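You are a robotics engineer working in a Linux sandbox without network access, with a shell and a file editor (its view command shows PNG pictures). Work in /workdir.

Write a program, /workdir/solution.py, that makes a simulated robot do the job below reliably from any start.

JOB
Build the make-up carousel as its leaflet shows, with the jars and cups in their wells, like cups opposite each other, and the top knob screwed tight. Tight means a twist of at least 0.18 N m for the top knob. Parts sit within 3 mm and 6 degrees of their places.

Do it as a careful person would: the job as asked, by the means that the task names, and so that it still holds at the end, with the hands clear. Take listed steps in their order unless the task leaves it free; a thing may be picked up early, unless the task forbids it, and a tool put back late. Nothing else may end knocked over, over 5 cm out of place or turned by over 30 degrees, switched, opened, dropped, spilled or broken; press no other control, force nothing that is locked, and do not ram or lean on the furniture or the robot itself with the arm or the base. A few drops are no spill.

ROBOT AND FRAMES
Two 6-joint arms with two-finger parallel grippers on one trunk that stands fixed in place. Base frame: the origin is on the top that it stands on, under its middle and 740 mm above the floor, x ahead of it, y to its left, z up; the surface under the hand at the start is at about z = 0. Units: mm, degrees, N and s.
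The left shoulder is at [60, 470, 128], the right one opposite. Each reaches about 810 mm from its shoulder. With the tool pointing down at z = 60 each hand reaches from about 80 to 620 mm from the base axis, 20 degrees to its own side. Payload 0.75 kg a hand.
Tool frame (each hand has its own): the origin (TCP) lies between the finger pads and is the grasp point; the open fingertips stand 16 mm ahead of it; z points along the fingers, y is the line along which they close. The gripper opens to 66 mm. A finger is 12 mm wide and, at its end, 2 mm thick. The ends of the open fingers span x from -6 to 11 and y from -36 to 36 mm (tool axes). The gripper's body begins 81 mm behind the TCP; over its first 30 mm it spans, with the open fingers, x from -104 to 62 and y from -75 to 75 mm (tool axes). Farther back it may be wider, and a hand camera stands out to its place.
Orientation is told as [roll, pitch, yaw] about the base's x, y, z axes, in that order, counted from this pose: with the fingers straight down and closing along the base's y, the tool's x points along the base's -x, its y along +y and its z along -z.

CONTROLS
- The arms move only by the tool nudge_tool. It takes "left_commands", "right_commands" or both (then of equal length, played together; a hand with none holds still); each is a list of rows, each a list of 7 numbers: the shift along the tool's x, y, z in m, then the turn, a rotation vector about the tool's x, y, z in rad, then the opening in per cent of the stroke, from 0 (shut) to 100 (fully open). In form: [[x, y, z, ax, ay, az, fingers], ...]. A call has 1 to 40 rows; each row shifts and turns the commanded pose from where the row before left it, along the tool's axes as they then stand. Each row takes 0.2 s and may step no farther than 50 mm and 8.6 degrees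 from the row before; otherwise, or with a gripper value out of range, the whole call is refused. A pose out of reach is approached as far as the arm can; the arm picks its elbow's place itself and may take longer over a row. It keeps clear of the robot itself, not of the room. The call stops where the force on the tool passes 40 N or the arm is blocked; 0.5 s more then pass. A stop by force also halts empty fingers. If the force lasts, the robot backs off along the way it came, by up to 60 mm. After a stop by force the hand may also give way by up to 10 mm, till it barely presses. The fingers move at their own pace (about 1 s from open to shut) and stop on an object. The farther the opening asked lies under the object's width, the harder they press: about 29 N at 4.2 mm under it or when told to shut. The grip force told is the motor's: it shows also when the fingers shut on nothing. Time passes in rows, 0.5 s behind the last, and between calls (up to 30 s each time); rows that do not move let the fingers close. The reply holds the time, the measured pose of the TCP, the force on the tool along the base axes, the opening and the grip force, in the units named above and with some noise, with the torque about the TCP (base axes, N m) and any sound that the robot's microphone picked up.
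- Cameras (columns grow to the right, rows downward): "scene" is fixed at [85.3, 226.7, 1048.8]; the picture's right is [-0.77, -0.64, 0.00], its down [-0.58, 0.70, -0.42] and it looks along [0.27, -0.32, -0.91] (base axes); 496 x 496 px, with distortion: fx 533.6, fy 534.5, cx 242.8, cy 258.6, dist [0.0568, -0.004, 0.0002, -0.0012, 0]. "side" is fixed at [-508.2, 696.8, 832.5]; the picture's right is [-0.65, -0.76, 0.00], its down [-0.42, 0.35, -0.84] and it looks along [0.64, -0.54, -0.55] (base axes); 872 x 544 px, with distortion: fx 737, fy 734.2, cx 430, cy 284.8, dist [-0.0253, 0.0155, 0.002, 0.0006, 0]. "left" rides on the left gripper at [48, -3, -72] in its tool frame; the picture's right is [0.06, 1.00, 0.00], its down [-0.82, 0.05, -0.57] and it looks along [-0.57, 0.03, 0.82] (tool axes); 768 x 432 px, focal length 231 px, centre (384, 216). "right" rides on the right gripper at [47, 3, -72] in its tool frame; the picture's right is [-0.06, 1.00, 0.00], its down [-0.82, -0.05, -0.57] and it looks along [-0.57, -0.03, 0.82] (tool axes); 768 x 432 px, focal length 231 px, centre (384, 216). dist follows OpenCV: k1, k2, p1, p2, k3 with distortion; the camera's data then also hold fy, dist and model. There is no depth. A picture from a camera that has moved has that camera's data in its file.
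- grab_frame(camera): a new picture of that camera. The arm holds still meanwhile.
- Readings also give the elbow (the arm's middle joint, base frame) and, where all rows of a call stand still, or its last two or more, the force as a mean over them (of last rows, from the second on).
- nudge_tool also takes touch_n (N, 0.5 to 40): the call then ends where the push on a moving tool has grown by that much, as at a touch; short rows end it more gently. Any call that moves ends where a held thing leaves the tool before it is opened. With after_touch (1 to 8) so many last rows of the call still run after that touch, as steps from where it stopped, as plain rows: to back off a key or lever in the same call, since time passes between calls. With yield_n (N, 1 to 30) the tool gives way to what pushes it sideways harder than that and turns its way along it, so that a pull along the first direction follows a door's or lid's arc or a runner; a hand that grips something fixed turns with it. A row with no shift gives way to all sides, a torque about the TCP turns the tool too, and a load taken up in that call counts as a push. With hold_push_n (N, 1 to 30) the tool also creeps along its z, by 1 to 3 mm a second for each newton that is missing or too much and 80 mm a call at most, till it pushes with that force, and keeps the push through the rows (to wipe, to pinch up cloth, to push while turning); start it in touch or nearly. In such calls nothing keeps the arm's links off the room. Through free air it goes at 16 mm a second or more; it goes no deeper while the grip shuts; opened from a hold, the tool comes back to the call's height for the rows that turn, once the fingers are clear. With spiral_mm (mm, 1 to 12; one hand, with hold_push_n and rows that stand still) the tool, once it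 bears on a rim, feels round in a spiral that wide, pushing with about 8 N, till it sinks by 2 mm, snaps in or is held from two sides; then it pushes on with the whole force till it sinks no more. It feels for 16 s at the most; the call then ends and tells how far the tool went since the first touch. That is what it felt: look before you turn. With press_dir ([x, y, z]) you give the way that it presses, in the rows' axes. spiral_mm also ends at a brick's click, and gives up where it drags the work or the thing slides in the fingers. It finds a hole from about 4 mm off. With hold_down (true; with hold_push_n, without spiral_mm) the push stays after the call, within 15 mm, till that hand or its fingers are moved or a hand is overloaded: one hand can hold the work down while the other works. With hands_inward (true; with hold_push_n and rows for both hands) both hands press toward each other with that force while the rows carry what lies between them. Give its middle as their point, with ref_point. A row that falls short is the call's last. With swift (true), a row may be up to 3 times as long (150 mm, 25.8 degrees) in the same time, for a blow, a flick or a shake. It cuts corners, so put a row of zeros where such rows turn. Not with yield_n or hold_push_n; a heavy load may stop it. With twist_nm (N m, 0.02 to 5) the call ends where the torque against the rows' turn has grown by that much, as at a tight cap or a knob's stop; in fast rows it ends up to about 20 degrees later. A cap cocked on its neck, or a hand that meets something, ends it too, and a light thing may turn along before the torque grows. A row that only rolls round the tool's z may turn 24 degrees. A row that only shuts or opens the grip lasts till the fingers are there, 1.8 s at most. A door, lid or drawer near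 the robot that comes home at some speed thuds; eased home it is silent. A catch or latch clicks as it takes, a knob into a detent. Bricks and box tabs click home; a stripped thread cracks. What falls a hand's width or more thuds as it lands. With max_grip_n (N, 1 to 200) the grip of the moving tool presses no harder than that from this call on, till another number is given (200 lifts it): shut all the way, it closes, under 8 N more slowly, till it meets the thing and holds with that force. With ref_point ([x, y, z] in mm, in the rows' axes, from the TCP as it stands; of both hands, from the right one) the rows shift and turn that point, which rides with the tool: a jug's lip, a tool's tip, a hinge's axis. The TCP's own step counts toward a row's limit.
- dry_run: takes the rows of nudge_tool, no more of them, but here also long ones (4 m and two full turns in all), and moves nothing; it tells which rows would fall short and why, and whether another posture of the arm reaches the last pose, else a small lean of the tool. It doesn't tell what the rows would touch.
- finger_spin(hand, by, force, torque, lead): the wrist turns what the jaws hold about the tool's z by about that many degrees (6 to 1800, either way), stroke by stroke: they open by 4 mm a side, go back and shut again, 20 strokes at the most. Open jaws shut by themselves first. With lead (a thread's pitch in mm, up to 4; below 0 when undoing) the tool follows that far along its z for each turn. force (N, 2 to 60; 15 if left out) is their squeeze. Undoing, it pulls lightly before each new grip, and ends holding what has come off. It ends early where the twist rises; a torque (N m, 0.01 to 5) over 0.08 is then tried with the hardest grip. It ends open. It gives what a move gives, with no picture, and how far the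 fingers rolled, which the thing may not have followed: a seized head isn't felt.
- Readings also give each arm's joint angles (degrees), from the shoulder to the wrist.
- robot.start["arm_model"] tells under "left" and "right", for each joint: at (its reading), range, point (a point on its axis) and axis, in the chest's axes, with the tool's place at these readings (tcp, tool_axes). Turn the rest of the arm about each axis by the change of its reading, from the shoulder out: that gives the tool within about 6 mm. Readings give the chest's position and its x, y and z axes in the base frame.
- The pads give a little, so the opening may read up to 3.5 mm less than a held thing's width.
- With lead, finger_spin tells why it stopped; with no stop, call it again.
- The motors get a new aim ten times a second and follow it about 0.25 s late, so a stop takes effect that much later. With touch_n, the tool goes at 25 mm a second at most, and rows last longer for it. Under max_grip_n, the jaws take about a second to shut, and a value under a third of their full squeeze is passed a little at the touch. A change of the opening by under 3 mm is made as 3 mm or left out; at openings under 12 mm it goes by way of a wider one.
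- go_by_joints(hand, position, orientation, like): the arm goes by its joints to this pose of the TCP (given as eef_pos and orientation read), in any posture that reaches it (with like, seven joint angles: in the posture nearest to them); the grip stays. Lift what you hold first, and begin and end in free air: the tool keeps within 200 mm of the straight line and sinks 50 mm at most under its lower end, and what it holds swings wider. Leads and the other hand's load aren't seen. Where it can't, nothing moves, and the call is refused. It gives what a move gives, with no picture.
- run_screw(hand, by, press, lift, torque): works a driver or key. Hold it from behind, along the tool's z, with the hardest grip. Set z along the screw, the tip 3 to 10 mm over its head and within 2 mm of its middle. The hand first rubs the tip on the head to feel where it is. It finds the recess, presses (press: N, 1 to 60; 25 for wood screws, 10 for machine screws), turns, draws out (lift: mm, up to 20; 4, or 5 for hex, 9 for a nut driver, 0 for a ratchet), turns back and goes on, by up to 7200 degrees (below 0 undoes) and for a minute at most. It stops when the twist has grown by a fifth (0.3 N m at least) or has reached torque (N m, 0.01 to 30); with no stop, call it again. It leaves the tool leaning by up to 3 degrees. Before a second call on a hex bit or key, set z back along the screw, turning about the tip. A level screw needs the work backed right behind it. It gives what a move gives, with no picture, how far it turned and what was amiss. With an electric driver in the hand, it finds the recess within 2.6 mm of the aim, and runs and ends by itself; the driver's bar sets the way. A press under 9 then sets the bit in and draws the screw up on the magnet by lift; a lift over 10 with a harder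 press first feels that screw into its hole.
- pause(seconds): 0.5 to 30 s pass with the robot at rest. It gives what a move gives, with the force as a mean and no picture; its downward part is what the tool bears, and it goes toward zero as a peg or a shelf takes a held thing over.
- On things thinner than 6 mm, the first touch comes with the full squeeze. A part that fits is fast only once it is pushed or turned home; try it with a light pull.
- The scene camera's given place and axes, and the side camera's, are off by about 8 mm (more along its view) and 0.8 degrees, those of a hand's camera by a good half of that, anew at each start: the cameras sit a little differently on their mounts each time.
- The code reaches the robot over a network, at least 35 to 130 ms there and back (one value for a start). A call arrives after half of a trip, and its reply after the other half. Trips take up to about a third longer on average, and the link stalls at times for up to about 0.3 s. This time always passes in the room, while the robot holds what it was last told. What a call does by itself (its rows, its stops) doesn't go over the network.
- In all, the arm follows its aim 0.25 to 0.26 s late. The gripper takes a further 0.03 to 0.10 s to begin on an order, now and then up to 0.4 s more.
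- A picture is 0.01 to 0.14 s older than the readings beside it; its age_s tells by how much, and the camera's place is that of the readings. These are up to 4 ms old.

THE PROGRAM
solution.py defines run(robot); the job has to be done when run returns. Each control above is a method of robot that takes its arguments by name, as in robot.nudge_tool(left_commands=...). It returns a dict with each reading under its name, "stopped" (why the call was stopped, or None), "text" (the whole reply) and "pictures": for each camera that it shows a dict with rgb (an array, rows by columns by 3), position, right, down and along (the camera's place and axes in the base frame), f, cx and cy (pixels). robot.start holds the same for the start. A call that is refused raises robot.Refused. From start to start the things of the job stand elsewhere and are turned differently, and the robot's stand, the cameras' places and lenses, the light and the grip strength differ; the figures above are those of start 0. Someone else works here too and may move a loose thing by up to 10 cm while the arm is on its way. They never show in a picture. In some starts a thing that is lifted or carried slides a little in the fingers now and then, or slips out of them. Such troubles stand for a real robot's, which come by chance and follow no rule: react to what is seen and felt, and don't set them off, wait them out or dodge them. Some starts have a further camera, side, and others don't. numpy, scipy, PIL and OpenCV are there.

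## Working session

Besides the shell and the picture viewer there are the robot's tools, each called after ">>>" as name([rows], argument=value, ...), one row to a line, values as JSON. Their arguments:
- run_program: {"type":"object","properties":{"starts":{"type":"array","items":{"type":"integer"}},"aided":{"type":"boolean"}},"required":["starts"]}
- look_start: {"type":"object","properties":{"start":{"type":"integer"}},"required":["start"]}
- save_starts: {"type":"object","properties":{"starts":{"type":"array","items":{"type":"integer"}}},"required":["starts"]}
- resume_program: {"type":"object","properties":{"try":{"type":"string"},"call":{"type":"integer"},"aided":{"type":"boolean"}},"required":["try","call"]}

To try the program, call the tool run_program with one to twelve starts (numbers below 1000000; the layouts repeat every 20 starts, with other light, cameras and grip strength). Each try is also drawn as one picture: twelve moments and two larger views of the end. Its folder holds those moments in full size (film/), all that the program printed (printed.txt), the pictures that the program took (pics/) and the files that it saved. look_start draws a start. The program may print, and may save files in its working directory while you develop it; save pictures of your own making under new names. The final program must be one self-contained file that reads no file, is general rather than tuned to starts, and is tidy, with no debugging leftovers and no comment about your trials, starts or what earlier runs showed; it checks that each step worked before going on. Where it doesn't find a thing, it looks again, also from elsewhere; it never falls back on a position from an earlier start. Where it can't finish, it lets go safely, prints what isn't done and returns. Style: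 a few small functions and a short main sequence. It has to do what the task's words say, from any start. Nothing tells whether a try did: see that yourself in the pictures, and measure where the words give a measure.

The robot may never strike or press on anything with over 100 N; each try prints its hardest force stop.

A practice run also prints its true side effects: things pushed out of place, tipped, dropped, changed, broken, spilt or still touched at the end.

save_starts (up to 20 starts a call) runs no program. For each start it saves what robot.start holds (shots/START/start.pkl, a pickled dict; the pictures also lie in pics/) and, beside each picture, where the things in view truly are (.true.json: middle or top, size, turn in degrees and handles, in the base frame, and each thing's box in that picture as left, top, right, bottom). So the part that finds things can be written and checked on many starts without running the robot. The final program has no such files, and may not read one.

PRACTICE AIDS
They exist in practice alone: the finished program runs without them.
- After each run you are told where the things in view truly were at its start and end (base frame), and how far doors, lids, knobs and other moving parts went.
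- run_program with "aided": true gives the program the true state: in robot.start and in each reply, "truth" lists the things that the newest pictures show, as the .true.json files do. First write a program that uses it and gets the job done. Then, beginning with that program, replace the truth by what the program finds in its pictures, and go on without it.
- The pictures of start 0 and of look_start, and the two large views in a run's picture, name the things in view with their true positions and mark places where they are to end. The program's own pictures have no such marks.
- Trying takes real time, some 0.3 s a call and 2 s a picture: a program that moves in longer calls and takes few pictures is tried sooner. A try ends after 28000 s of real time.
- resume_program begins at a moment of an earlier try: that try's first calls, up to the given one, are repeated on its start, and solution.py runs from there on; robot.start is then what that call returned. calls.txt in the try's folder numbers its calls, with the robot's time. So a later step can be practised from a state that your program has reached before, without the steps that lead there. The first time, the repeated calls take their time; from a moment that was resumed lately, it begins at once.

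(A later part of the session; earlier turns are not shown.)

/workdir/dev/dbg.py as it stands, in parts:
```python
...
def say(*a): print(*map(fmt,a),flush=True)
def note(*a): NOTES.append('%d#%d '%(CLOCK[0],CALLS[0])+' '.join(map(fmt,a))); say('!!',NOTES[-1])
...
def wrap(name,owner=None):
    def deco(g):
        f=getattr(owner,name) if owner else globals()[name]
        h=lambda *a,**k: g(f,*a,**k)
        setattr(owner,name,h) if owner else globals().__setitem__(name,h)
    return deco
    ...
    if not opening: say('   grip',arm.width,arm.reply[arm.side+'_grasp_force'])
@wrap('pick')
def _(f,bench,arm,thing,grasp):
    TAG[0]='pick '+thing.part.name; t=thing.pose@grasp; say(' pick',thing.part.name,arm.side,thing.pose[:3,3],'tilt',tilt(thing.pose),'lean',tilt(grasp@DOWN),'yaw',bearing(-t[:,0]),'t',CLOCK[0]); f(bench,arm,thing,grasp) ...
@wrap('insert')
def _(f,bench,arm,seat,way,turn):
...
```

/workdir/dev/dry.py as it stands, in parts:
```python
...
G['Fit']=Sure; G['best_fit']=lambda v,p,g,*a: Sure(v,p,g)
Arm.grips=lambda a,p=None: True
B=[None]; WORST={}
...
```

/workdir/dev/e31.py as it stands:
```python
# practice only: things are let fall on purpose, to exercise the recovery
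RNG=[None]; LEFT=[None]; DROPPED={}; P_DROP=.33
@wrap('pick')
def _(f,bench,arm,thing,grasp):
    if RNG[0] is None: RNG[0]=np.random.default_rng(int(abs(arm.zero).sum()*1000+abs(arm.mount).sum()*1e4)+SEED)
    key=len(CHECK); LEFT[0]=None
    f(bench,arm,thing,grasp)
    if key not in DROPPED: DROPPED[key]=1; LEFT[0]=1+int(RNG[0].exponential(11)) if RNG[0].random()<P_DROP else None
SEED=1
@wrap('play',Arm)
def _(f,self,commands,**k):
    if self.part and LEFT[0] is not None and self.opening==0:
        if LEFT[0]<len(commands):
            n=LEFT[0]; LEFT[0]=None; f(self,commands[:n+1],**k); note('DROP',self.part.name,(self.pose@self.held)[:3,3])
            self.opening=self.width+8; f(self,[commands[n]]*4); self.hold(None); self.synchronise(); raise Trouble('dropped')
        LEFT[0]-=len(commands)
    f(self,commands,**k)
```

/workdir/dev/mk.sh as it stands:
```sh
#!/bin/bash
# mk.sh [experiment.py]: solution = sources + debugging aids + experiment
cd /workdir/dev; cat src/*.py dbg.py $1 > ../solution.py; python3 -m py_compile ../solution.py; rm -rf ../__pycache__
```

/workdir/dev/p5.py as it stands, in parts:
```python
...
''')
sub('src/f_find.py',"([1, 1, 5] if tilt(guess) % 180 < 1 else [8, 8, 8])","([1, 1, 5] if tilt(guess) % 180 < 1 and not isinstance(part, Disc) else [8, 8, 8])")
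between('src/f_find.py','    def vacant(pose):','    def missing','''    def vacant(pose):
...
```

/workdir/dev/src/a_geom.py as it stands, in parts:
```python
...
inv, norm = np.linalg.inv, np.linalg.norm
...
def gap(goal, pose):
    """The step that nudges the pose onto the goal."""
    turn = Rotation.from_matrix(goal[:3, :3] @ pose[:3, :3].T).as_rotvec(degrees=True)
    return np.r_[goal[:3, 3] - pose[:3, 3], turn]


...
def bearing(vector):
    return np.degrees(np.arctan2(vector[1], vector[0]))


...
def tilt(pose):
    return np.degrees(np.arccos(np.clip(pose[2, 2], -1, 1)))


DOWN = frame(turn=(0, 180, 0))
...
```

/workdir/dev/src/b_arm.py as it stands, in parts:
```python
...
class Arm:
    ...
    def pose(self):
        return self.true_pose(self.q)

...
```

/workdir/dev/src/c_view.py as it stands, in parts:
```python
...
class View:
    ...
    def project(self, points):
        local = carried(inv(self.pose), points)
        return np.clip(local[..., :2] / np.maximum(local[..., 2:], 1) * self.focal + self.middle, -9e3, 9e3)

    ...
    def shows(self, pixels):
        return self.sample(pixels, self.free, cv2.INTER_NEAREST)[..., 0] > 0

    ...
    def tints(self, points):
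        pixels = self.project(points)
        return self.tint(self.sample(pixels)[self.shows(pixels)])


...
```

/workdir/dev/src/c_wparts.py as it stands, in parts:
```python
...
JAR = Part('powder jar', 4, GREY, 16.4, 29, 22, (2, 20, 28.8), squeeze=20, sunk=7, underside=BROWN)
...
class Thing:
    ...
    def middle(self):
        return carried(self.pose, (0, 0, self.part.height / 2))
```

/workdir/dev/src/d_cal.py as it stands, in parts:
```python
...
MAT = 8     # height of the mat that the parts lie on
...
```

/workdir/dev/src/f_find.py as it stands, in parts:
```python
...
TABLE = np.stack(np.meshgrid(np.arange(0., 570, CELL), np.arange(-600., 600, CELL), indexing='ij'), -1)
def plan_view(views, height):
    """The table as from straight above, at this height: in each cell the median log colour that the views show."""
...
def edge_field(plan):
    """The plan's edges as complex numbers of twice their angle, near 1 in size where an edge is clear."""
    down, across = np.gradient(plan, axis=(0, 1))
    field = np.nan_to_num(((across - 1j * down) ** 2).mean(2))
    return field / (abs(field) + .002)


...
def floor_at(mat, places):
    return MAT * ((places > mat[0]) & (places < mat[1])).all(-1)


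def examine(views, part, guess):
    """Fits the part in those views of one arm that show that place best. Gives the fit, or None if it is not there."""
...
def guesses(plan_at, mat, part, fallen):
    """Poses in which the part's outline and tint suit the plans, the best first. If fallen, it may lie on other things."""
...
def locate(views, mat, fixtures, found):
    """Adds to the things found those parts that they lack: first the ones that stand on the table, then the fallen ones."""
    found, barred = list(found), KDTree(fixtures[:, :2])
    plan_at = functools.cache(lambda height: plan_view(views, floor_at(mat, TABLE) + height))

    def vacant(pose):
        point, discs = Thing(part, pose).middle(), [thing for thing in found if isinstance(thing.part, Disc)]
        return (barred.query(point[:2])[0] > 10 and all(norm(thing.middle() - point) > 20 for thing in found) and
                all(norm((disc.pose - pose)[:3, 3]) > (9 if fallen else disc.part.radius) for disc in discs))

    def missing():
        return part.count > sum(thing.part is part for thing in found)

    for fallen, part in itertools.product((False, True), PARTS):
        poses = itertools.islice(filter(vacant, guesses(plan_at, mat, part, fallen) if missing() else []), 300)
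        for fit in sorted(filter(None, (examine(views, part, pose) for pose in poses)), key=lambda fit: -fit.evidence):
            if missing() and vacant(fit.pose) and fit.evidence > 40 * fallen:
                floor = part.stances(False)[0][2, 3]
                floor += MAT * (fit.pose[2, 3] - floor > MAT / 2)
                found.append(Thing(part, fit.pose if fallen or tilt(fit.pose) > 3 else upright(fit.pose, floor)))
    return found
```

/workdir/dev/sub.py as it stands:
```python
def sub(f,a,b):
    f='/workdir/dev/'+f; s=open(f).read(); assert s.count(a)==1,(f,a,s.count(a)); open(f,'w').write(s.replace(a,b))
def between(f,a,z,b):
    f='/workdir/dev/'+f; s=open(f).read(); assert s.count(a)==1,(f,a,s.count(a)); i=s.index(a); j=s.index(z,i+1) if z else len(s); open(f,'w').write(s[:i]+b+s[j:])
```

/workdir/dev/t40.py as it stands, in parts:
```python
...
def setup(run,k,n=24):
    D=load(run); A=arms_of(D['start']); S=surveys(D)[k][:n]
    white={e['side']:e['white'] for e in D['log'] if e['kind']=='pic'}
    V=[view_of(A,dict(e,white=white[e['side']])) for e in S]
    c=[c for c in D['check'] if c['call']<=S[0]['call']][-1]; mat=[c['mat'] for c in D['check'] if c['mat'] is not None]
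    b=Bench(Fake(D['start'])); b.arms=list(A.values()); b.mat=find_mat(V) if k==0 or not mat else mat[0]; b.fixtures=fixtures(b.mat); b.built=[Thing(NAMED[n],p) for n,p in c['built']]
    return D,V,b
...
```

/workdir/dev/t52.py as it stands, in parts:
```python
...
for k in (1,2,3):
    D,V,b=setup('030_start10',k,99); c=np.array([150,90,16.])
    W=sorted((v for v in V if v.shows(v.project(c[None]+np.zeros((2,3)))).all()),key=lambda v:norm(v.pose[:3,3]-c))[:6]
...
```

View /tmp/m.png

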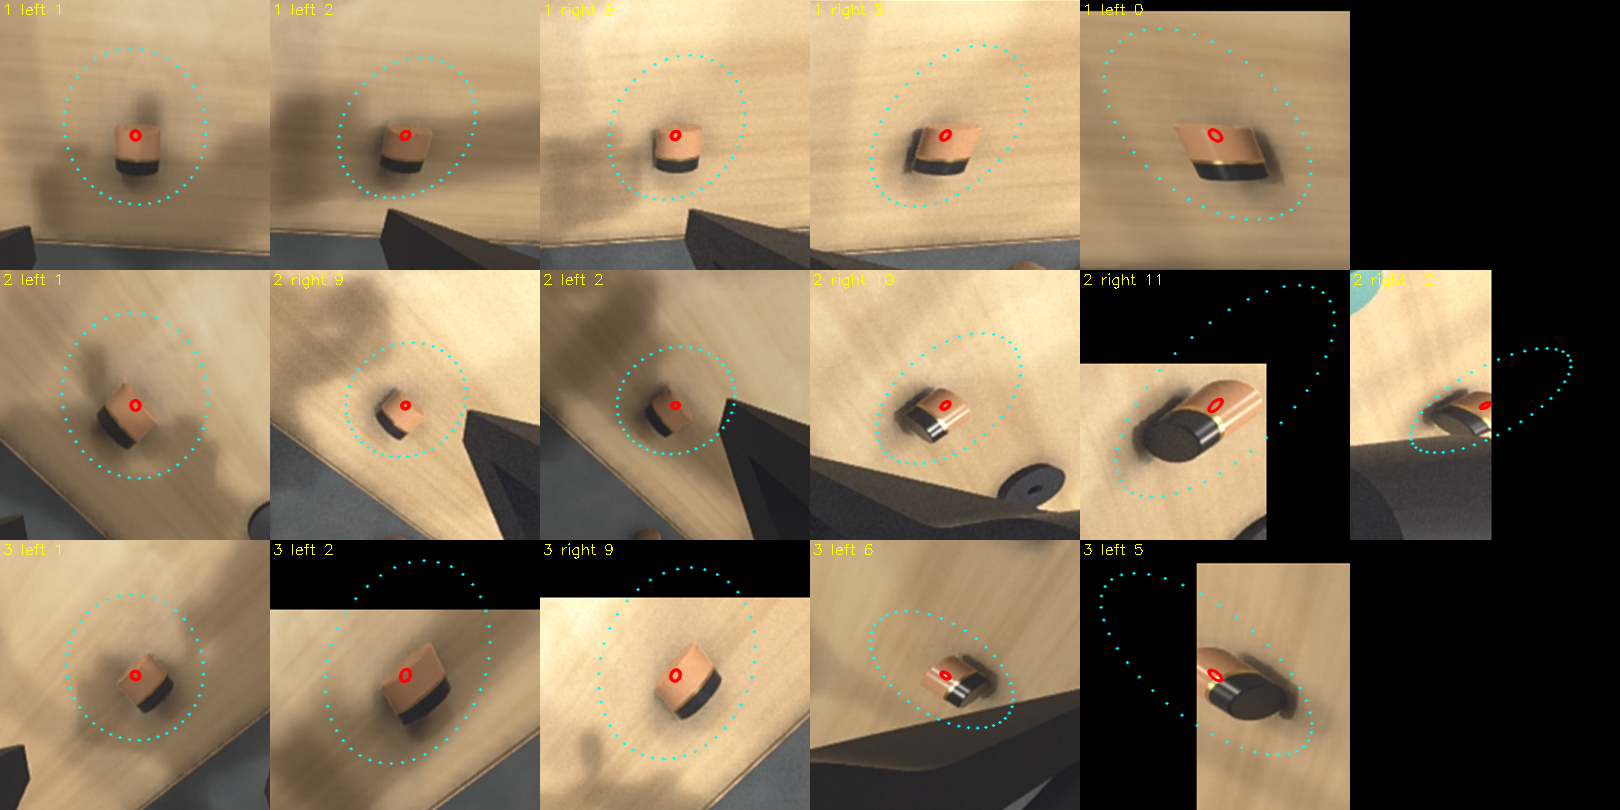

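```bash
cd /workdir/dev; cat > t53.py <<'E'
from t40 import *
D,V,b=setup('030_start10',1,99)
F=locate(V,b.mat,b.fixtures,[]); T=[t for t in F if t.part is JAR and tilt(t.pose)>30][0].pose
for k in (1,2,3):
    D,V,b=setup('030_start10',k,99); part=JAR
    patch,tint=part.patch(T)
    views = sorted((view for view in V if view.shows(view.project(patch)).mean() > .8), key=lambda view: norm(view.pose[:3, 3] - patch[0]))
    views = [view for view in views if view.arm is views[0].arm][:4]
    print(k,[V.index(v) for v in views],[np.median(v.tints(patch),0).round(2).tolist() for v in views],np.median(np.vstack([view.tints(patch) for view in views]), 0).round(2).tolist(),tint)
    f=examine(V,part,T); print('  ',f and (f.support,f.evidence))
    plan_at = functools.cache(lambda height: plan_view(V, floor_at(b.mat, TABLE) + height))
    g=guesses(plan_at,b.mat,part,True); print('  ',len(g),[(i,gap(p,T)[:3].round().tolist()) for i,p in enumerate(g) if norm(Thing(part,p).middle()-Thing(part,T).middle())<8 and p[:3,2]@T[:3,2]>.9][:4])
E
python3 t53.py
```

```text
1 [1, 2, 0] [[0.02, 0.07], [0.09, -0.02], [-0.01, 0.1]] [0.01, 0.08] (0, 0.06)
   (np.float64(0.7847222222222222), np.float64(82.0))
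   54732 [(333, [-2.0, -2.0, -1.0]), (3523, [1.0, 2.0, -1.0]), (10025, [1.0, -8.0, -1.0])]
2 [1, 2] [[0.02, 0.08], [0.02, 0.1]] [0.02, 0.09] (0, 0.06)
   (np.float64(0.7239583333333333), np.float64(43.0))
   60171 [(418, [-2.0, -2.0, -1.0]), (865, [1.0, 5.0, -1.0]), (13914, [-2.0, -8.0, -1.0])]
3 [1, 3, 2, 5] [[0.02, 0.09], [0.04, 0.01], [-0.01, 0.1], [0.05, 0.01]] [0.04, 0.02] (0, 0.06)
   (np.float64(0.760644887845592), np.float64(89.0))
   54665 [(5078, [1.0, -2.0, -1.0]), (14897, [1.0, -2.0, -1.0]), (18549, [1.0, 2.0, -1.0])]
```

```bash
cd /workdir/dev; cat > t54.py <<'E'
from t40 import *
import collections
D,V,b=setup('030_start10',1,99)
F=locate(V,b.mat,b.fixtures,[]); T=[t for t in F if t.part is JAR and tilt(t.pose)>30][0].pose
for k in (2,3):
    D,V,b=setup('030_start10',k,99); part=JAR
    plan_at = functools.cache(lambda height: plan_view(V, floor_at(b.mat, TABLE) + height))
    g=guesses(plan_at,b.mat,part,True)
    C=collections.Counter((tuple((Thing(part,p).middle()[:2]//30*30+15).astype(int).tolist())) for p in g[:1000]); print(C.most_common(30))
    C=collections.Counter(int(Thing(part,p).middle()[2]//12) for p in g[:1000]); print(sorted(C.items()))
    g0=[p for p in g if Thing(part,p).middle()[2]<27+0]
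    print(len(g0),[(i,gap(p,T)[:3].round().tolist()) for i,p in enumerate(g0) if norm(Thing(part,p).middle()-Thing(part,T).middle())<8 and p[:3,2]@T[:3,2]>.9][:4])
pl=plan_at(18); im=np.nan_to_num(np.exp(pl)).clip(0,255).astype(np.uint8)[::-1,::-1]; f=abs(edge_field(pl))[::-1,::-1]
cv2.imwrite('/tmp/m.png',cv2.resize(np.vstack([im[...,::-1],np.dstack([f*255]*3).astype(np.uint8)]),None,fx=3,fy=3,interpolation=cv2.INTER_NEAREST))
E
python3 t54.py
```

```text
[((375, -345), 35), ((225, -315), 34), ((255, -315), 33), ((195, -225), 31), ((225, -135), 28), ((165, -195), 28), ((375, -375), 25), ((405, -345), 19), ((435, -345), 19), ((225, -285), 16), ((315, -225), 15), ((165, -255), 15), ((315, -345), 13), ((225, 375), 13), ((345, -375), 12), ((435, -375), 12), ((225, 405), 12), ((135, 225), 12), ((285, -225), 11), ((255, 405), 11), ((465, 375), 11), ((465, -375), 11), ((195, -255), 11), ((255, -345), 11), ((15, -15), 11), ((405, -375), 10), ((285, -345), 9), ((45, -45), 9), ((375, -45), 9), ((345, -225), 8)]
[(1, 66), (2, 93), (3, 64), (4, 52), (5, 67), (6, 70), (7, 67), (8, 87), (9, 73), (10, 72), (11, 61), (12, 68), (13, 53), (14, 66), (15, 41)]
2759 [(78, [-2.0, -2.0, -1.0]), (112, [1.0, 5.0, -1.0]), (675, [-2.0, -8.0, -1.0])]
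[((405, -315), 46), ((135, 285), 43), ((375, -315), 42), ((165, 285), 37), ((135, 255), 31), ((255, -315), 24), ((255, 405), 20), ((165, -165), 20), ((435, -315), 18), ((195, 375), 16), ((255, -195), 15), ((285, 285), 15), ((165, -135), 14), ((165, -105), 13), ((375, -345), 13), ((405, -345), 13), ((135, -105), 13), ((165, -195), 13), ((345, -345), 12), ((45, 45), 12), ((225, -135), 11), ((135, 105), 11), ((315, -315), 10), ((435, -345), 10), ((465, 45), 10), ((225, 405), 10), ((375, 435), 10), ((195, -225), 9), ((405, 165), 9), ((345, 405), 9)]
[(1, 48), (2, 61), (3, 80), (4, 63), (5, 78), (6, 63), (7, 57), (8, 63), (9, 99), (10, 80), (11, 62), (12, 71), (13, 65), (14, 64), (15, 46)]
2293 [(268, [1.0, -2.0, -1.0]), (640, [1.0, -2.0, -1.0]), (765, [1.0, 2.0, -1.0])]
```

View /tmp/m.png

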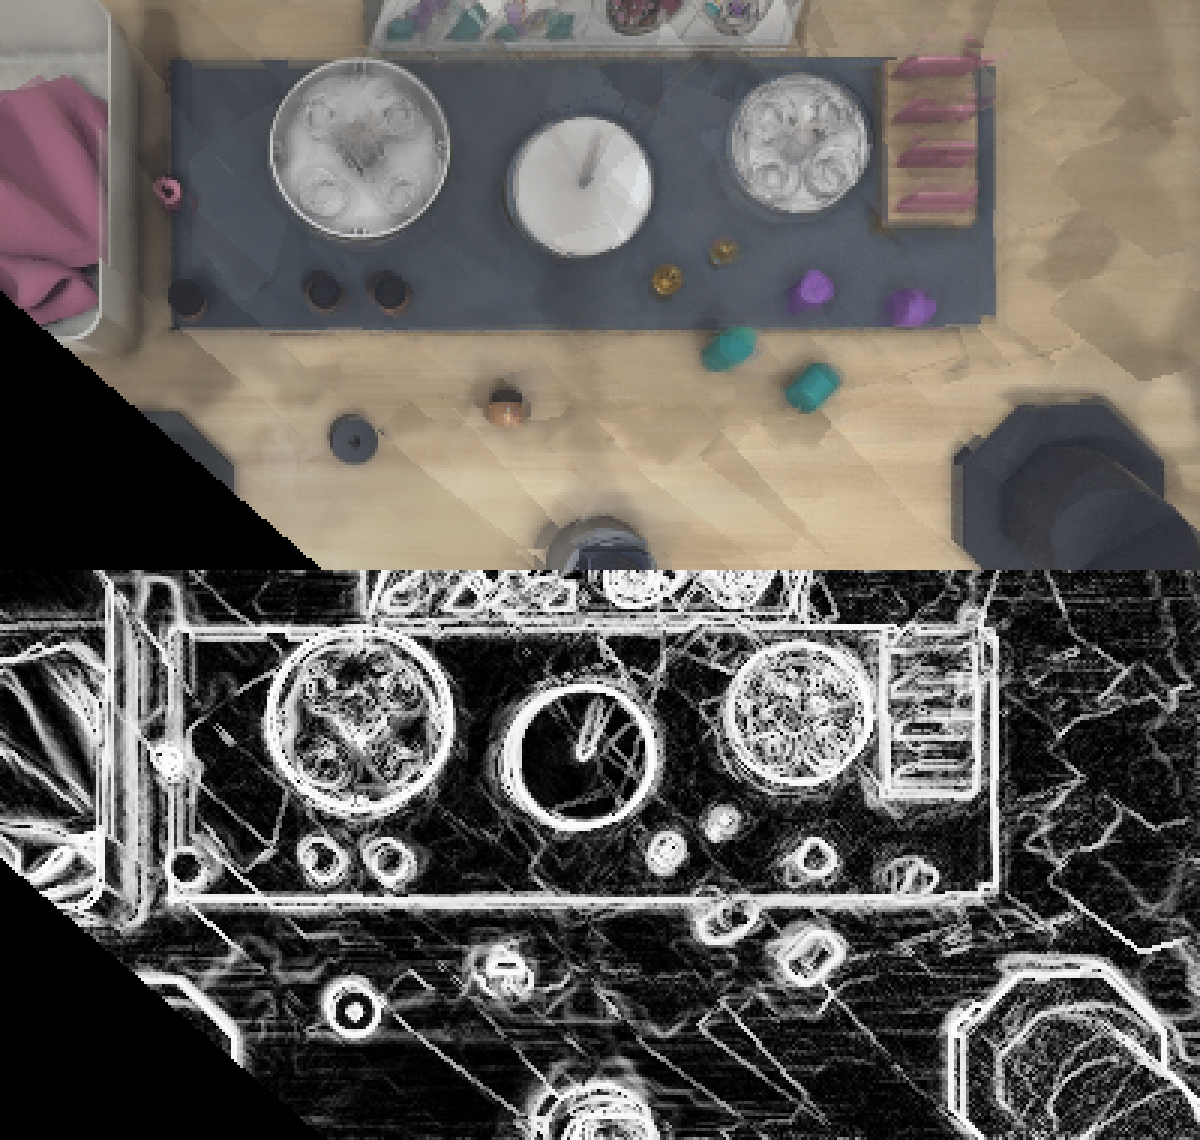

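```bash
cd /workdir/dev; cat > p2.py <<'E'
from sub import *
between('src/f_find.py','    def vacant(pose):','    def missing():','''    def possible(pose):
        """Whether the place is vacant, and something is there to rest on."""
        point = Thing(part, pose).middle()
        near = [thing for thing in found if norm((thing.middle() - point)[:2]) < thing.part.radius + part.radius]
        pile = max([MAT] + [thing.middle()[2] + thing.part.height / 2 for thing in near])
        discs = [thing for thing in near if isinstance(thing.part, Disc)]
        return (point[2] - part.height / 2 < pile + 30 and barred.query(point[:2])[0] > 10 and
                all(norm(thing.middle() - point) > 20 for thing in near) and
                all(norm((disc.pose - pose)[:3, 3]) > (9 if fallen else disc.part.radius) for disc in discs))

''')
sub('src/f_find.py',"filter(vacant, guesses(plan_at, mat, part, fallen) if missing() else []), 300)","filter(possible, guesses(plan_at, mat, part, fallen) if missing() else []), 900 if fallen else 300)")
sub('src/f_find.py',"if missing() and vacant(fit.pose)","if missing() and possible(fit.pose)")
E
python3 p2.py; (python3 t40.py 030_start10:1,2,3 028_start4:1,2 > /tmp/a.txt &  python3 t40.py 028_start14:1,2,3,4,5,6,7,8,9 028_start17:1,2 028_start33:1,2,3 > /tmp/b.txt; wait); cat /tmp/a.txt /tmp/b.txt | cut -c1-480
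```

```text
Still running in the background as job /tmp/bash_jobs.1000/4d7fbbbe60cb (pid 8587).
```

```bash
cat /tmp/bash_jobs.1000/4d7fbbbe60cb/stdout /tmp/bash_jobs.1000/4d7fbbbe60cb/stderr
```

```text
030_start10 1 14 [ 241.5 -403.5] [520.5 433.5] 86 s 19 lar(420,238,8) sma(430,-204,8) foo(386,13,8) div(362,-335,11) div(407,-334,11) div(452,-335,11) div(497,-334,11) rin(125,240,0) tal(217,-126,0) jar(275,273,8) jar(267,411,8) jar(276,208,8) kno(289,-69,0) sle(377,430,8) col(323,-130,8) tal(166,-198,17/91) low(260,-324,26/89) low(278,-214,34/179) jar(143,91,17/92)
030_start10 2 14 [ 241.5 -403.5] [520.5 433.5] 90 s 18 lar(420,238,8) sma(430,-203,8) foo(386,13,8) div(408,-334,11) div(452,-333,11) div(362,-334,11) div(497,-334,11) rin(124,241,0) jar(275,272,8) jar(275,208,8) jar(267,411,8) kno(289,-68,8) sle(377,430,8) col(323,-130,8) tal(166,-198,17/91) tal(217,-126,39/179) low(260,-297,26/91) low(278,-213,35/179)
030_start10 3 14 [ 241.5 -403.5] [520.5 433.5] 99 s 19 lar(420,238,8) sma(430,-204,8) foo(385,14,8) div(362,-334,11) div(407,-333,11) div(452,-334,11) div(498,-334,11) rin(124,240,0) tal(217,-126,0) jar(275,273,8) jar(276,208,8) jar(267,411,8) kno(289,-69,0) sle(378,430,8) col(322,-130,8) tal(194,-226,18/90) low(260,-298,23/84) low(278,-214,35/179) jar(144,91,17/89)
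028_start4 1 14 [ 241.5 -403.5] [520.5 433.5] 80 s 18 lar(421,239,8) sma(435,-185,8) foo(334,31,23/11) div(360,-334,11) div(450,-334,11) div(405,-334,11) div(495,-334,11) rin(371,408,8) tal(114,-326,0) tal(310,-133,8) low(274,-366,8) low(292,-228,8) jar(282,377,8) jar(277,275,8) jar(276,209,8) kno(286,-75,8) sle(476,404,8) col(268,77,8)
028_start4 2 14 [ 241.5 -403.5] [520.5 433.5] 44 s 19 lar(421,239,8) sma(435,-184,8) div(405,-334,11) div(360,-334,11) div(450,-334,11) div(495,-335,11) rin(371,408,8) tal(309,-132,8) low(292,-228,8) low(274,-366,8) jar(276,274,8) jar(282,376,8) jar(276,210,8) jar(266,14,0) kno(286,-75,8) sle(475,404,8) col(268,77,8) foo(335,31,24/13) tal(114,-326,5)
028_start14 1 14 [ 253.5 -502.5] [532.5 334.5] 31 s 19 lar(432,139,8) sma(411,-303,8) foo(453,-91,8) div(463,-434,11) div(372,-434,11) div(418,-434,11) div(508,-434,11) rin(182,120,0) tal(299,-198,8) tal(202,-414,0) low(380,-201,8) jar(314,-45,8) jar(288,44,8) jar(287,174,8) jar(219,271,0) kno(280,-146,8) sle(434,332,8) col(385,14,8) low(253,-479,7/32)
028_start14 2 14 [ 253.5 -502.5] [532.5 334.5] 32 s 19 lar(432,140,8) sma(411,-303,8) foo(404,-87,8) div(462,-434,11) div(372,-433,11) div(417,-434,11) div(508,-435,11) rin(181,120,0) tal(299,-198,8) tal(202,-414,0) low(380,-201,8) jar(287,174,8) jar(287,44,8) jar(218,271,0) jar(314,-45,8) kno(279,-146,8) sle(434,332,8) col(385,14,8) low(252,-479,7/31)
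028_start14 3 14 [ 253.5 -502.5] [532.5 334.5] 29 s 19 lar(431,140,8) sma(411,-303,8) foo(403,-87,8) div(463,-435,11) div(418,-435,11) div(372,-434,11) div(508,-434,11) rin(181,119,0) tal(299,-198,8) tal(202,-414,0) low(380,-201,8) jar(287,45,8) jar(287,174,8) jar(218,271,0) jar(314,-45,8) kno(279,-146,8) sle(434,332,8) col(385,14,8) low(252,-479,6/30)
  base [ 0.6  0.2  0.   0.   0.  10. ] 1
028_start14 4 14 [ 253.5 -502.5] [532.5 334.5] 30 s 19 lar(432,140,8) sma(411,-303,8) div(463,-434,11) div(372,-434,11) div(418,-434,11) div(508,-434,11) rin(164,195,0) tal(299,-198,8) tal(202,-414,0) low(380,-201,8) jar(315,-45,8) jar(287,44,8) jar(287,174,8) jar(219,271,0) kno(280,-146,8) sle(434,332,8) col(385,13,8) low(252,-480,5/30)
  base [  0.4   0.    0.    0.    0.  -20. ] 1
028_start14 5 14 [ 253.5 -502.5] [532.5 334.5] 78 s 18 sma(411,-303,8) div(462,-434,11) div(418,-434,11) div(372,-433,11) div(505,-433,11) tal(202,-414,0) tal(299,-198,8) low(380,-201,8) jar(314,-45,8) jar(287,175,8) jar(218,271,0) kno(279,-146,8) sle(434,332,8) lar(279,68,34/16) low(252,-479,6/30) jar(307,16,29/18)
  base [-0.4  1.3  0.   0.   0.  10.4] 1
028_start14 6 14 [ 253.5 -502.5] [532.5 334.5] 33 s 18 sma(411,-303,8) div(463,-435,11) div(418,-435,11) div(372,-434,11) div(507,-434,11) tal(299,-198,8) tal(202,-414,0) low(380,-201,8) jar(314,-45,8) jar(287,175,8) jar(219,271,0) jar(256,118,0) kno(279,-146,8) sle(434,332,8) col(385,14,8) lar(279,68,34/16)
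  base [  0.   -0.1   0.    0.    0.  -39.5] 1
028_start14 7 14 [ 253.5 -502.5] [532.5 334.5] 47 s 19 sma(411,-303,8) div(418,-435,11) div(372,-434,11) div(463,-435,11) div(508,-435,11) tal(299,-198,8) tal(202,-414,0) low(380,-201,8) jar(287,175,8) jar(218,271,0) jar(314,-45,8) jar(331,93,8) kno(279,-146,8) sle(434,332,8) lar(279,68,34/16) low(252,-479,6/30) col(518,-393,3/37)
  base [ -0.4   0.8   0.    0.    0.  -10.1] 0
028_start14 8 1 [ 253.5 -502.5] [532.5 334.5] 73 s 4 jar(314,-45,8) jar(233,45,0)
  base [ 0.1  0.7  0.   0.   0.  -0. ] 1
028_start14 9 14 [ 253.5 -502.5] [532.5 334.5] 67 s 19 sma(411,-303,8) div(463,-434,11) div(418,-434,11) div(508,-434,11) tal(299,-198,8) tal(202,-413,0) low(380,-201,8) jar(314,-45,8) jar(288,44,8) jar(287,176,8) jar(218,271,0) kno(279,-146,8) sle(434,332,8) col(385,14,8) div(206,-291,1/89) low(252,-479,6/29)
028_start17 1 14 [ 241.5 -400.5] [520.5 436.5] 37 s 17 lar(418,243,8) sma(436,-180,8) foo(299,-12,21/10) div(363,-331,11) div(408,-331,11) div(453,-330,11) div(498,-330,11) rin(360,388,8) tal(305,-121,8) low(287,-179,8) low(285,-310,8) jar(275,146,8) jar(274,276,8) jar(213,414,0) jar(265,197,8) sle(476,381,8) col(351,122,8)
028_start17 2 14 [ 241.5 -400.5] [520.5 436.5] 23 s 18 lar(418,243,8) sma(436,-180,8) foo(299,-12,21/10) div(408,-330,11) div(363,-330,11) div(453,-330,11) div(498,-329,11) rin(360,388,8) tal(305,-121,8) tal(179,-299,0) low(287,-179,8) low(286,-310,8) jar(273,277,8) jar(265,197,8) jar(274,147,8) jar(212,415,0) sle(476,382,8) col(351,123,8)
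  base [-0.1 -0.2  0.   0.   0.  -0. ] 1
028_start33 1 14 [ 247.5 -403.5] [526.5 433.5] 47 s 19 sma(418,-185,8) tal(290,-116,8) low(277,-198,8) low(173,-291,0) jar(202,410,0) jar(280,142,8) jar(296,261,8) jar(280,207,8) kno(285,-44,8) sle(440,387,8) col(282,12,8) div(365,-74,10/89) tal(238,-363,4/19)
  base [-0.3 -0.5  0.   0.   0.  -0.1] 1
028_start33 2 14 [ 247.5 -403.5] [526.5 433.5] 45 s 19 sma(418,-185,8) tal(290,-116,8) low(277,-198,8) low(174,-291,0) jar(280,142,8) jar(280,207,8) jar(296,261,8) jar(203,411,0) kno(285,-44,8) sle(440,387,8) col(282,12,8) div(326,-81,10/89) tal(238,-362,5/20)
  base [-0.4 -0.4  0.   0.   0.  -0. ] 1
028_start33 3 14 [ 247.5 -403.5] [526.5 433.5] 49 s 19 sma(418,-185,8) tal(290,-116,8) low(277,-198,8) low(173,-291,0) jar(281,142,8) jar(296,261,8) jar(281,207,8) jar(203,411,0) kno(286,-44,8) sle(440,388,8) col(282,12,8) div(326,-82,10/90) tal(238,-361,5/20)
```

```bash
cd /workdir/dev; cat > p3.py <<'E'
from sub import *
between('dbg.py',"@wrap('pick')","@wrap('insert')","""@wrap('hover')
def _(f,bench,arm,thing,grasp):
    TAG[0]='pick '+thing.part.name; t=thing.pose@grasp; say(' pick',thing.part.name,arm.side,thing.pose[:3,3],'tilt',tilt(thing.pose),'lean',tilt(grasp@DOWN),'yaw',bearing(-t[:,0]),'t',CLOCK[0]); r=f(bench,arm,thing,grasp)
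    if not r: note('reversed',thing.part.name,tilt(thing.pose))
    return r
@wrap('pick')
def _(f,bench,arm,thing,grasp):
    f(bench,arm,thing,grasp); TAG[0]='carry '+thing.part.name
""")
sub('dry.py',"Arm.grips=lambda","View.shows_reversed=lambda v,t: False\nArm.grips=lambda")
E
python3 p3.py; ls lay; (timeout 570 python3 dry.py '!!,set down' 0 1 2 4 5 6 > /tmp/a.txt 2>&1 &  timeout 570 python3 dry.py '!!,set down' 7 8 9 10 11 12 > /tmp/b.txt 2>&1; wait); cat /tmp/a.txt /tmp/b.txt | cut -c1-300
```

```text
0.pkl
1.pkl
10.pkl
11.pkl
12.pkl
13.pkl
14.pkl
15.pkl
16.pkl
17.pkl
18.pkl
19.pkl
2.pkl
4.pkl
5.pkl
6.pkl
7.pkl
8.pkl
9.pkl
== layout 0
 set down [162.0 3.0 0.0]
!! 685#399 rearrange tall cup [232.5 -488.0 4.3] 21.51
 set down [315.0 -168.0 8.0]
The carousel is built and its knob is tight.
SUMMARY t 944.9000000000628 cpu 64 steps 20
685#399 rearrange tall cup [232.5 -488.0 4.3] 21.51

dry 64 s {'insert divider': (np.float64(0.9), array([155., -55.,  62.]))}
== layout 1
 set down [162.0 3.0 0.0]
!! 877#1062 rearrange top knob [275.0 -34.1 8.0] 0.00
 set down [324.0 -96.0 8.0]
The carousel is built and its knob is tight.
SUMMARY t 973.6000000000669 cpu 134 steps 20
877#1062 rearrange top knob [275.0 -34.1 8.0] 0.00

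dry 70 s {}
== layout 2
 set down [162.0 3.0 0.0]
!! 483#1407 rearrange powder jar [230.0 389.2 16.3] 91.42
 set down [286.7 190.7 24.1]
!! 513#1426 rearrange powder jar [286.7 190.8 24.1] 90.00
 set down [297.0 201.0 8.0]
The carousel is built and its knob is tight.
SUMMARY t 955.6000000000643 cpu 199 steps 20
483#1407 rearrange powder jar [230.0 389.2 16.3] 91.42
513#1426 rearrange powder jar [286.7 190.8 24.1] 90.00

dry 66 s {'insert divider': (np.float64(1.6), array([145., -51.,  62.])), 'pick top knob': (np.float64(1.8), array([292.,  18.,  22.]))}
== layout 4
 set down [162.0 -6.0 0.0]
The carousel is built and its knob is tight.
SUMMARY t 929.7000000000595 cpu 253 steps 20
dry 54 s {'insert divider': (np.float64(1.8), array([146., -60.,  62.]))}
== layout 5
 set down [153.0 3.0 0.0]
The carousel is built and its knob is tight.
SUMMARY t 904.5000000000548 cpu 311 steps 20
dry 58 s {}
== layout 6
 set down [162.0 -6.0 0.0]
!! 835#3255 rearrange top knob [274.1 -46.2 8.0] 0.00
 set down [324.0 -96.0 8.0]
The carousel is built and its knob is tight.
SUMMARY t 930.7000000000587 cpu 369 steps 20
835#3255 rearrange top knob [274.1 -46.2 8.0] 0.00

dry 58 s {}
== layout 7
 set down [162.0 -6.0 0.0]
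!! 703#402 rearrange tall cup [226.8 -338.7 16.9] 90.84
 set down [459.0 -70.0 24.7]
!! 735#421 rearrange tall cup [458.9 -70.1 24.7] 90.00
 set down [342.0 111.0 8.0]
The carousel is built and its knob is tight.
SUMMARY t 1001.8000000000727 cpu 69 steps 20
703#402 rearrange tall cup [226.8 -338.7 16.9] 90.84
735#421 rearrange tall cup [458.9 -70.1 24.7] 90.00

dry 69 s {'insert divider': (np.float64(1.8), array([145., -60.,  62.]))}
== layout 8
 set down [162.0 21.0 0.0]
 set down [162.0 3.0 0.0]
The carousel is built and its knob is tight.
SUMMARY t 957.0000000000646 cpu 135 steps 20
dry 66 s {'pick top knob': (np.float64(0.2), array([287., -31.,  23.]))}
== layout 9
 set down [171.0 -42.0 0.0]
 set down [162.0 3.0 0.0]
The carousel is built and its knob is tight.
SUMMARY t 911.5000000000556 cpu 192 steps 20
dry 57 s {}
== layout 10
 set down [162.0 3.0 0.0]
!! 781#2163 rearrange top knob [268.5 -47.8 8.0] 0.00
 set down [324.0 -96.0 8.0]
The carousel is built and its knob is tight.
SUMMARY t 873.4000000000489 cpu 246 steps 20
781#2163 rearrange top knob [268.5 -47.8 8.0] 0.00

dry 54 s {'insert divider': (np.float64(1.6), array([149., -52.,  62.]))}
== layout 11
 set down [162.0 -6.0 0.0]
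!! 827#2712 rearrange top knob [271.3 -48.5 8.0] 0.00
 set down [324.0 -96.0 8.0]
The carousel is built and its knob is tight.
SUMMARY t 925.1000000000582 cpu 304 steps 20
827#2712 rearrange top knob [271.3 -48.5 8.0] 0.00

dry 59 s {'insert divider': (np.float64(1.8), array([149., -61.,  62.]))}
== layout 12
 set down [162.0 3.0 0.0]
The carousel is built and its knob is tight.
SUMMARY t 881.9000000000507 cpu 359 steps 20
dry 56 s {'insert divider': (np.float64(1.6), array([148., -52.,  62.]))}
```

```bash
cd /workdir/dev; (timeout 570 python3 dry.py '!!,set down' 13 14 15 16 > /tmp/a.txt 2>&1 &  timeout 570 python3 dry.py '!!,set down' 17 18 19 > /tmp/b.txt 2>&1; wait); cat /tmp/a.txt /tmp/b.txt | grep -v "^$\|^[0-9]*#\|The carousel is built" | cut -c1-300; ./mk.sh e31.py
```

```text
== layout 13
 set down [162.0 -6.0 0.0]
SUMMARY t 935.4000000000617 cpu 54 steps 20
dry 54 s {'insert divider': (np.float64(1.8), array([148., -61.,  62.])), 'pick top knob': (np.float64(0.6), array([287., -46.,  24.]))}
== layout 14
 set down [162.0 3.0 0.0]
!! 771#992 rearrange low cup [253.5 -479.1 8.3] 31.59
 set down [378.0 -159.0 8.0]
SUMMARY t 961.6000000000656 cpu 126 steps 20
dry 72 s {}
== layout 15
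 set down [162.0 3.0 0.0]
!! 825#1589 rearrange top knob [284.3 -3.9 8.0] 0.00
 set down [324.0 -96.0 8.0]
SUMMARY t 922.2000000000581 cpu 186 steps 20
dry 61 s {}
== layout 16
 set down [153.0 12.0 0.0]
!! 824#2128 rearrange top knob [270.1 6.6 8.0] 0.00
 set down [297.0 93.0 8.0]
SUMMARY t 910.8000000000563 cpu 246 steps 20
dry 60 s {}
== layout 17
 set down [162.0 3.0 0.0]
!! 801#487 rearrange top knob [268.1 -43.6 8.0] 0.00
 set down [324.0 -96.0 8.0]
SUMMARY t 904.8000000000546 cpu 56 steps 20
dry 56 s {'insert divider': (np.float64(1.6), array([149., -52.,  62.]))}
== layout 18
 set down [162.0 -6.0 0.0]
!! 849#1043 rearrange top knob [272.2 -46.5 8.0] 0.00
 set down [324.0 -96.0 8.0]
SUMMARY t 946.7000000000623 cpu 111 steps 20
dry 56 s {'insert divider': (np.float64(1.8), array([148., -61.,  62.])), 'pick powder jar': (np.float64(1.1), array([277.,   4.,  32.]))}
== layout 19
 set down [162.0 3.0 0.0]
!! 760#1549 rearrange low cup [247.0 -501.6 7.6] 26.55
 set down [342.0 -195.0 8.0]
SUMMARY t 925.6000000000593 cpu 174 steps 20
dry 64 s {}
```

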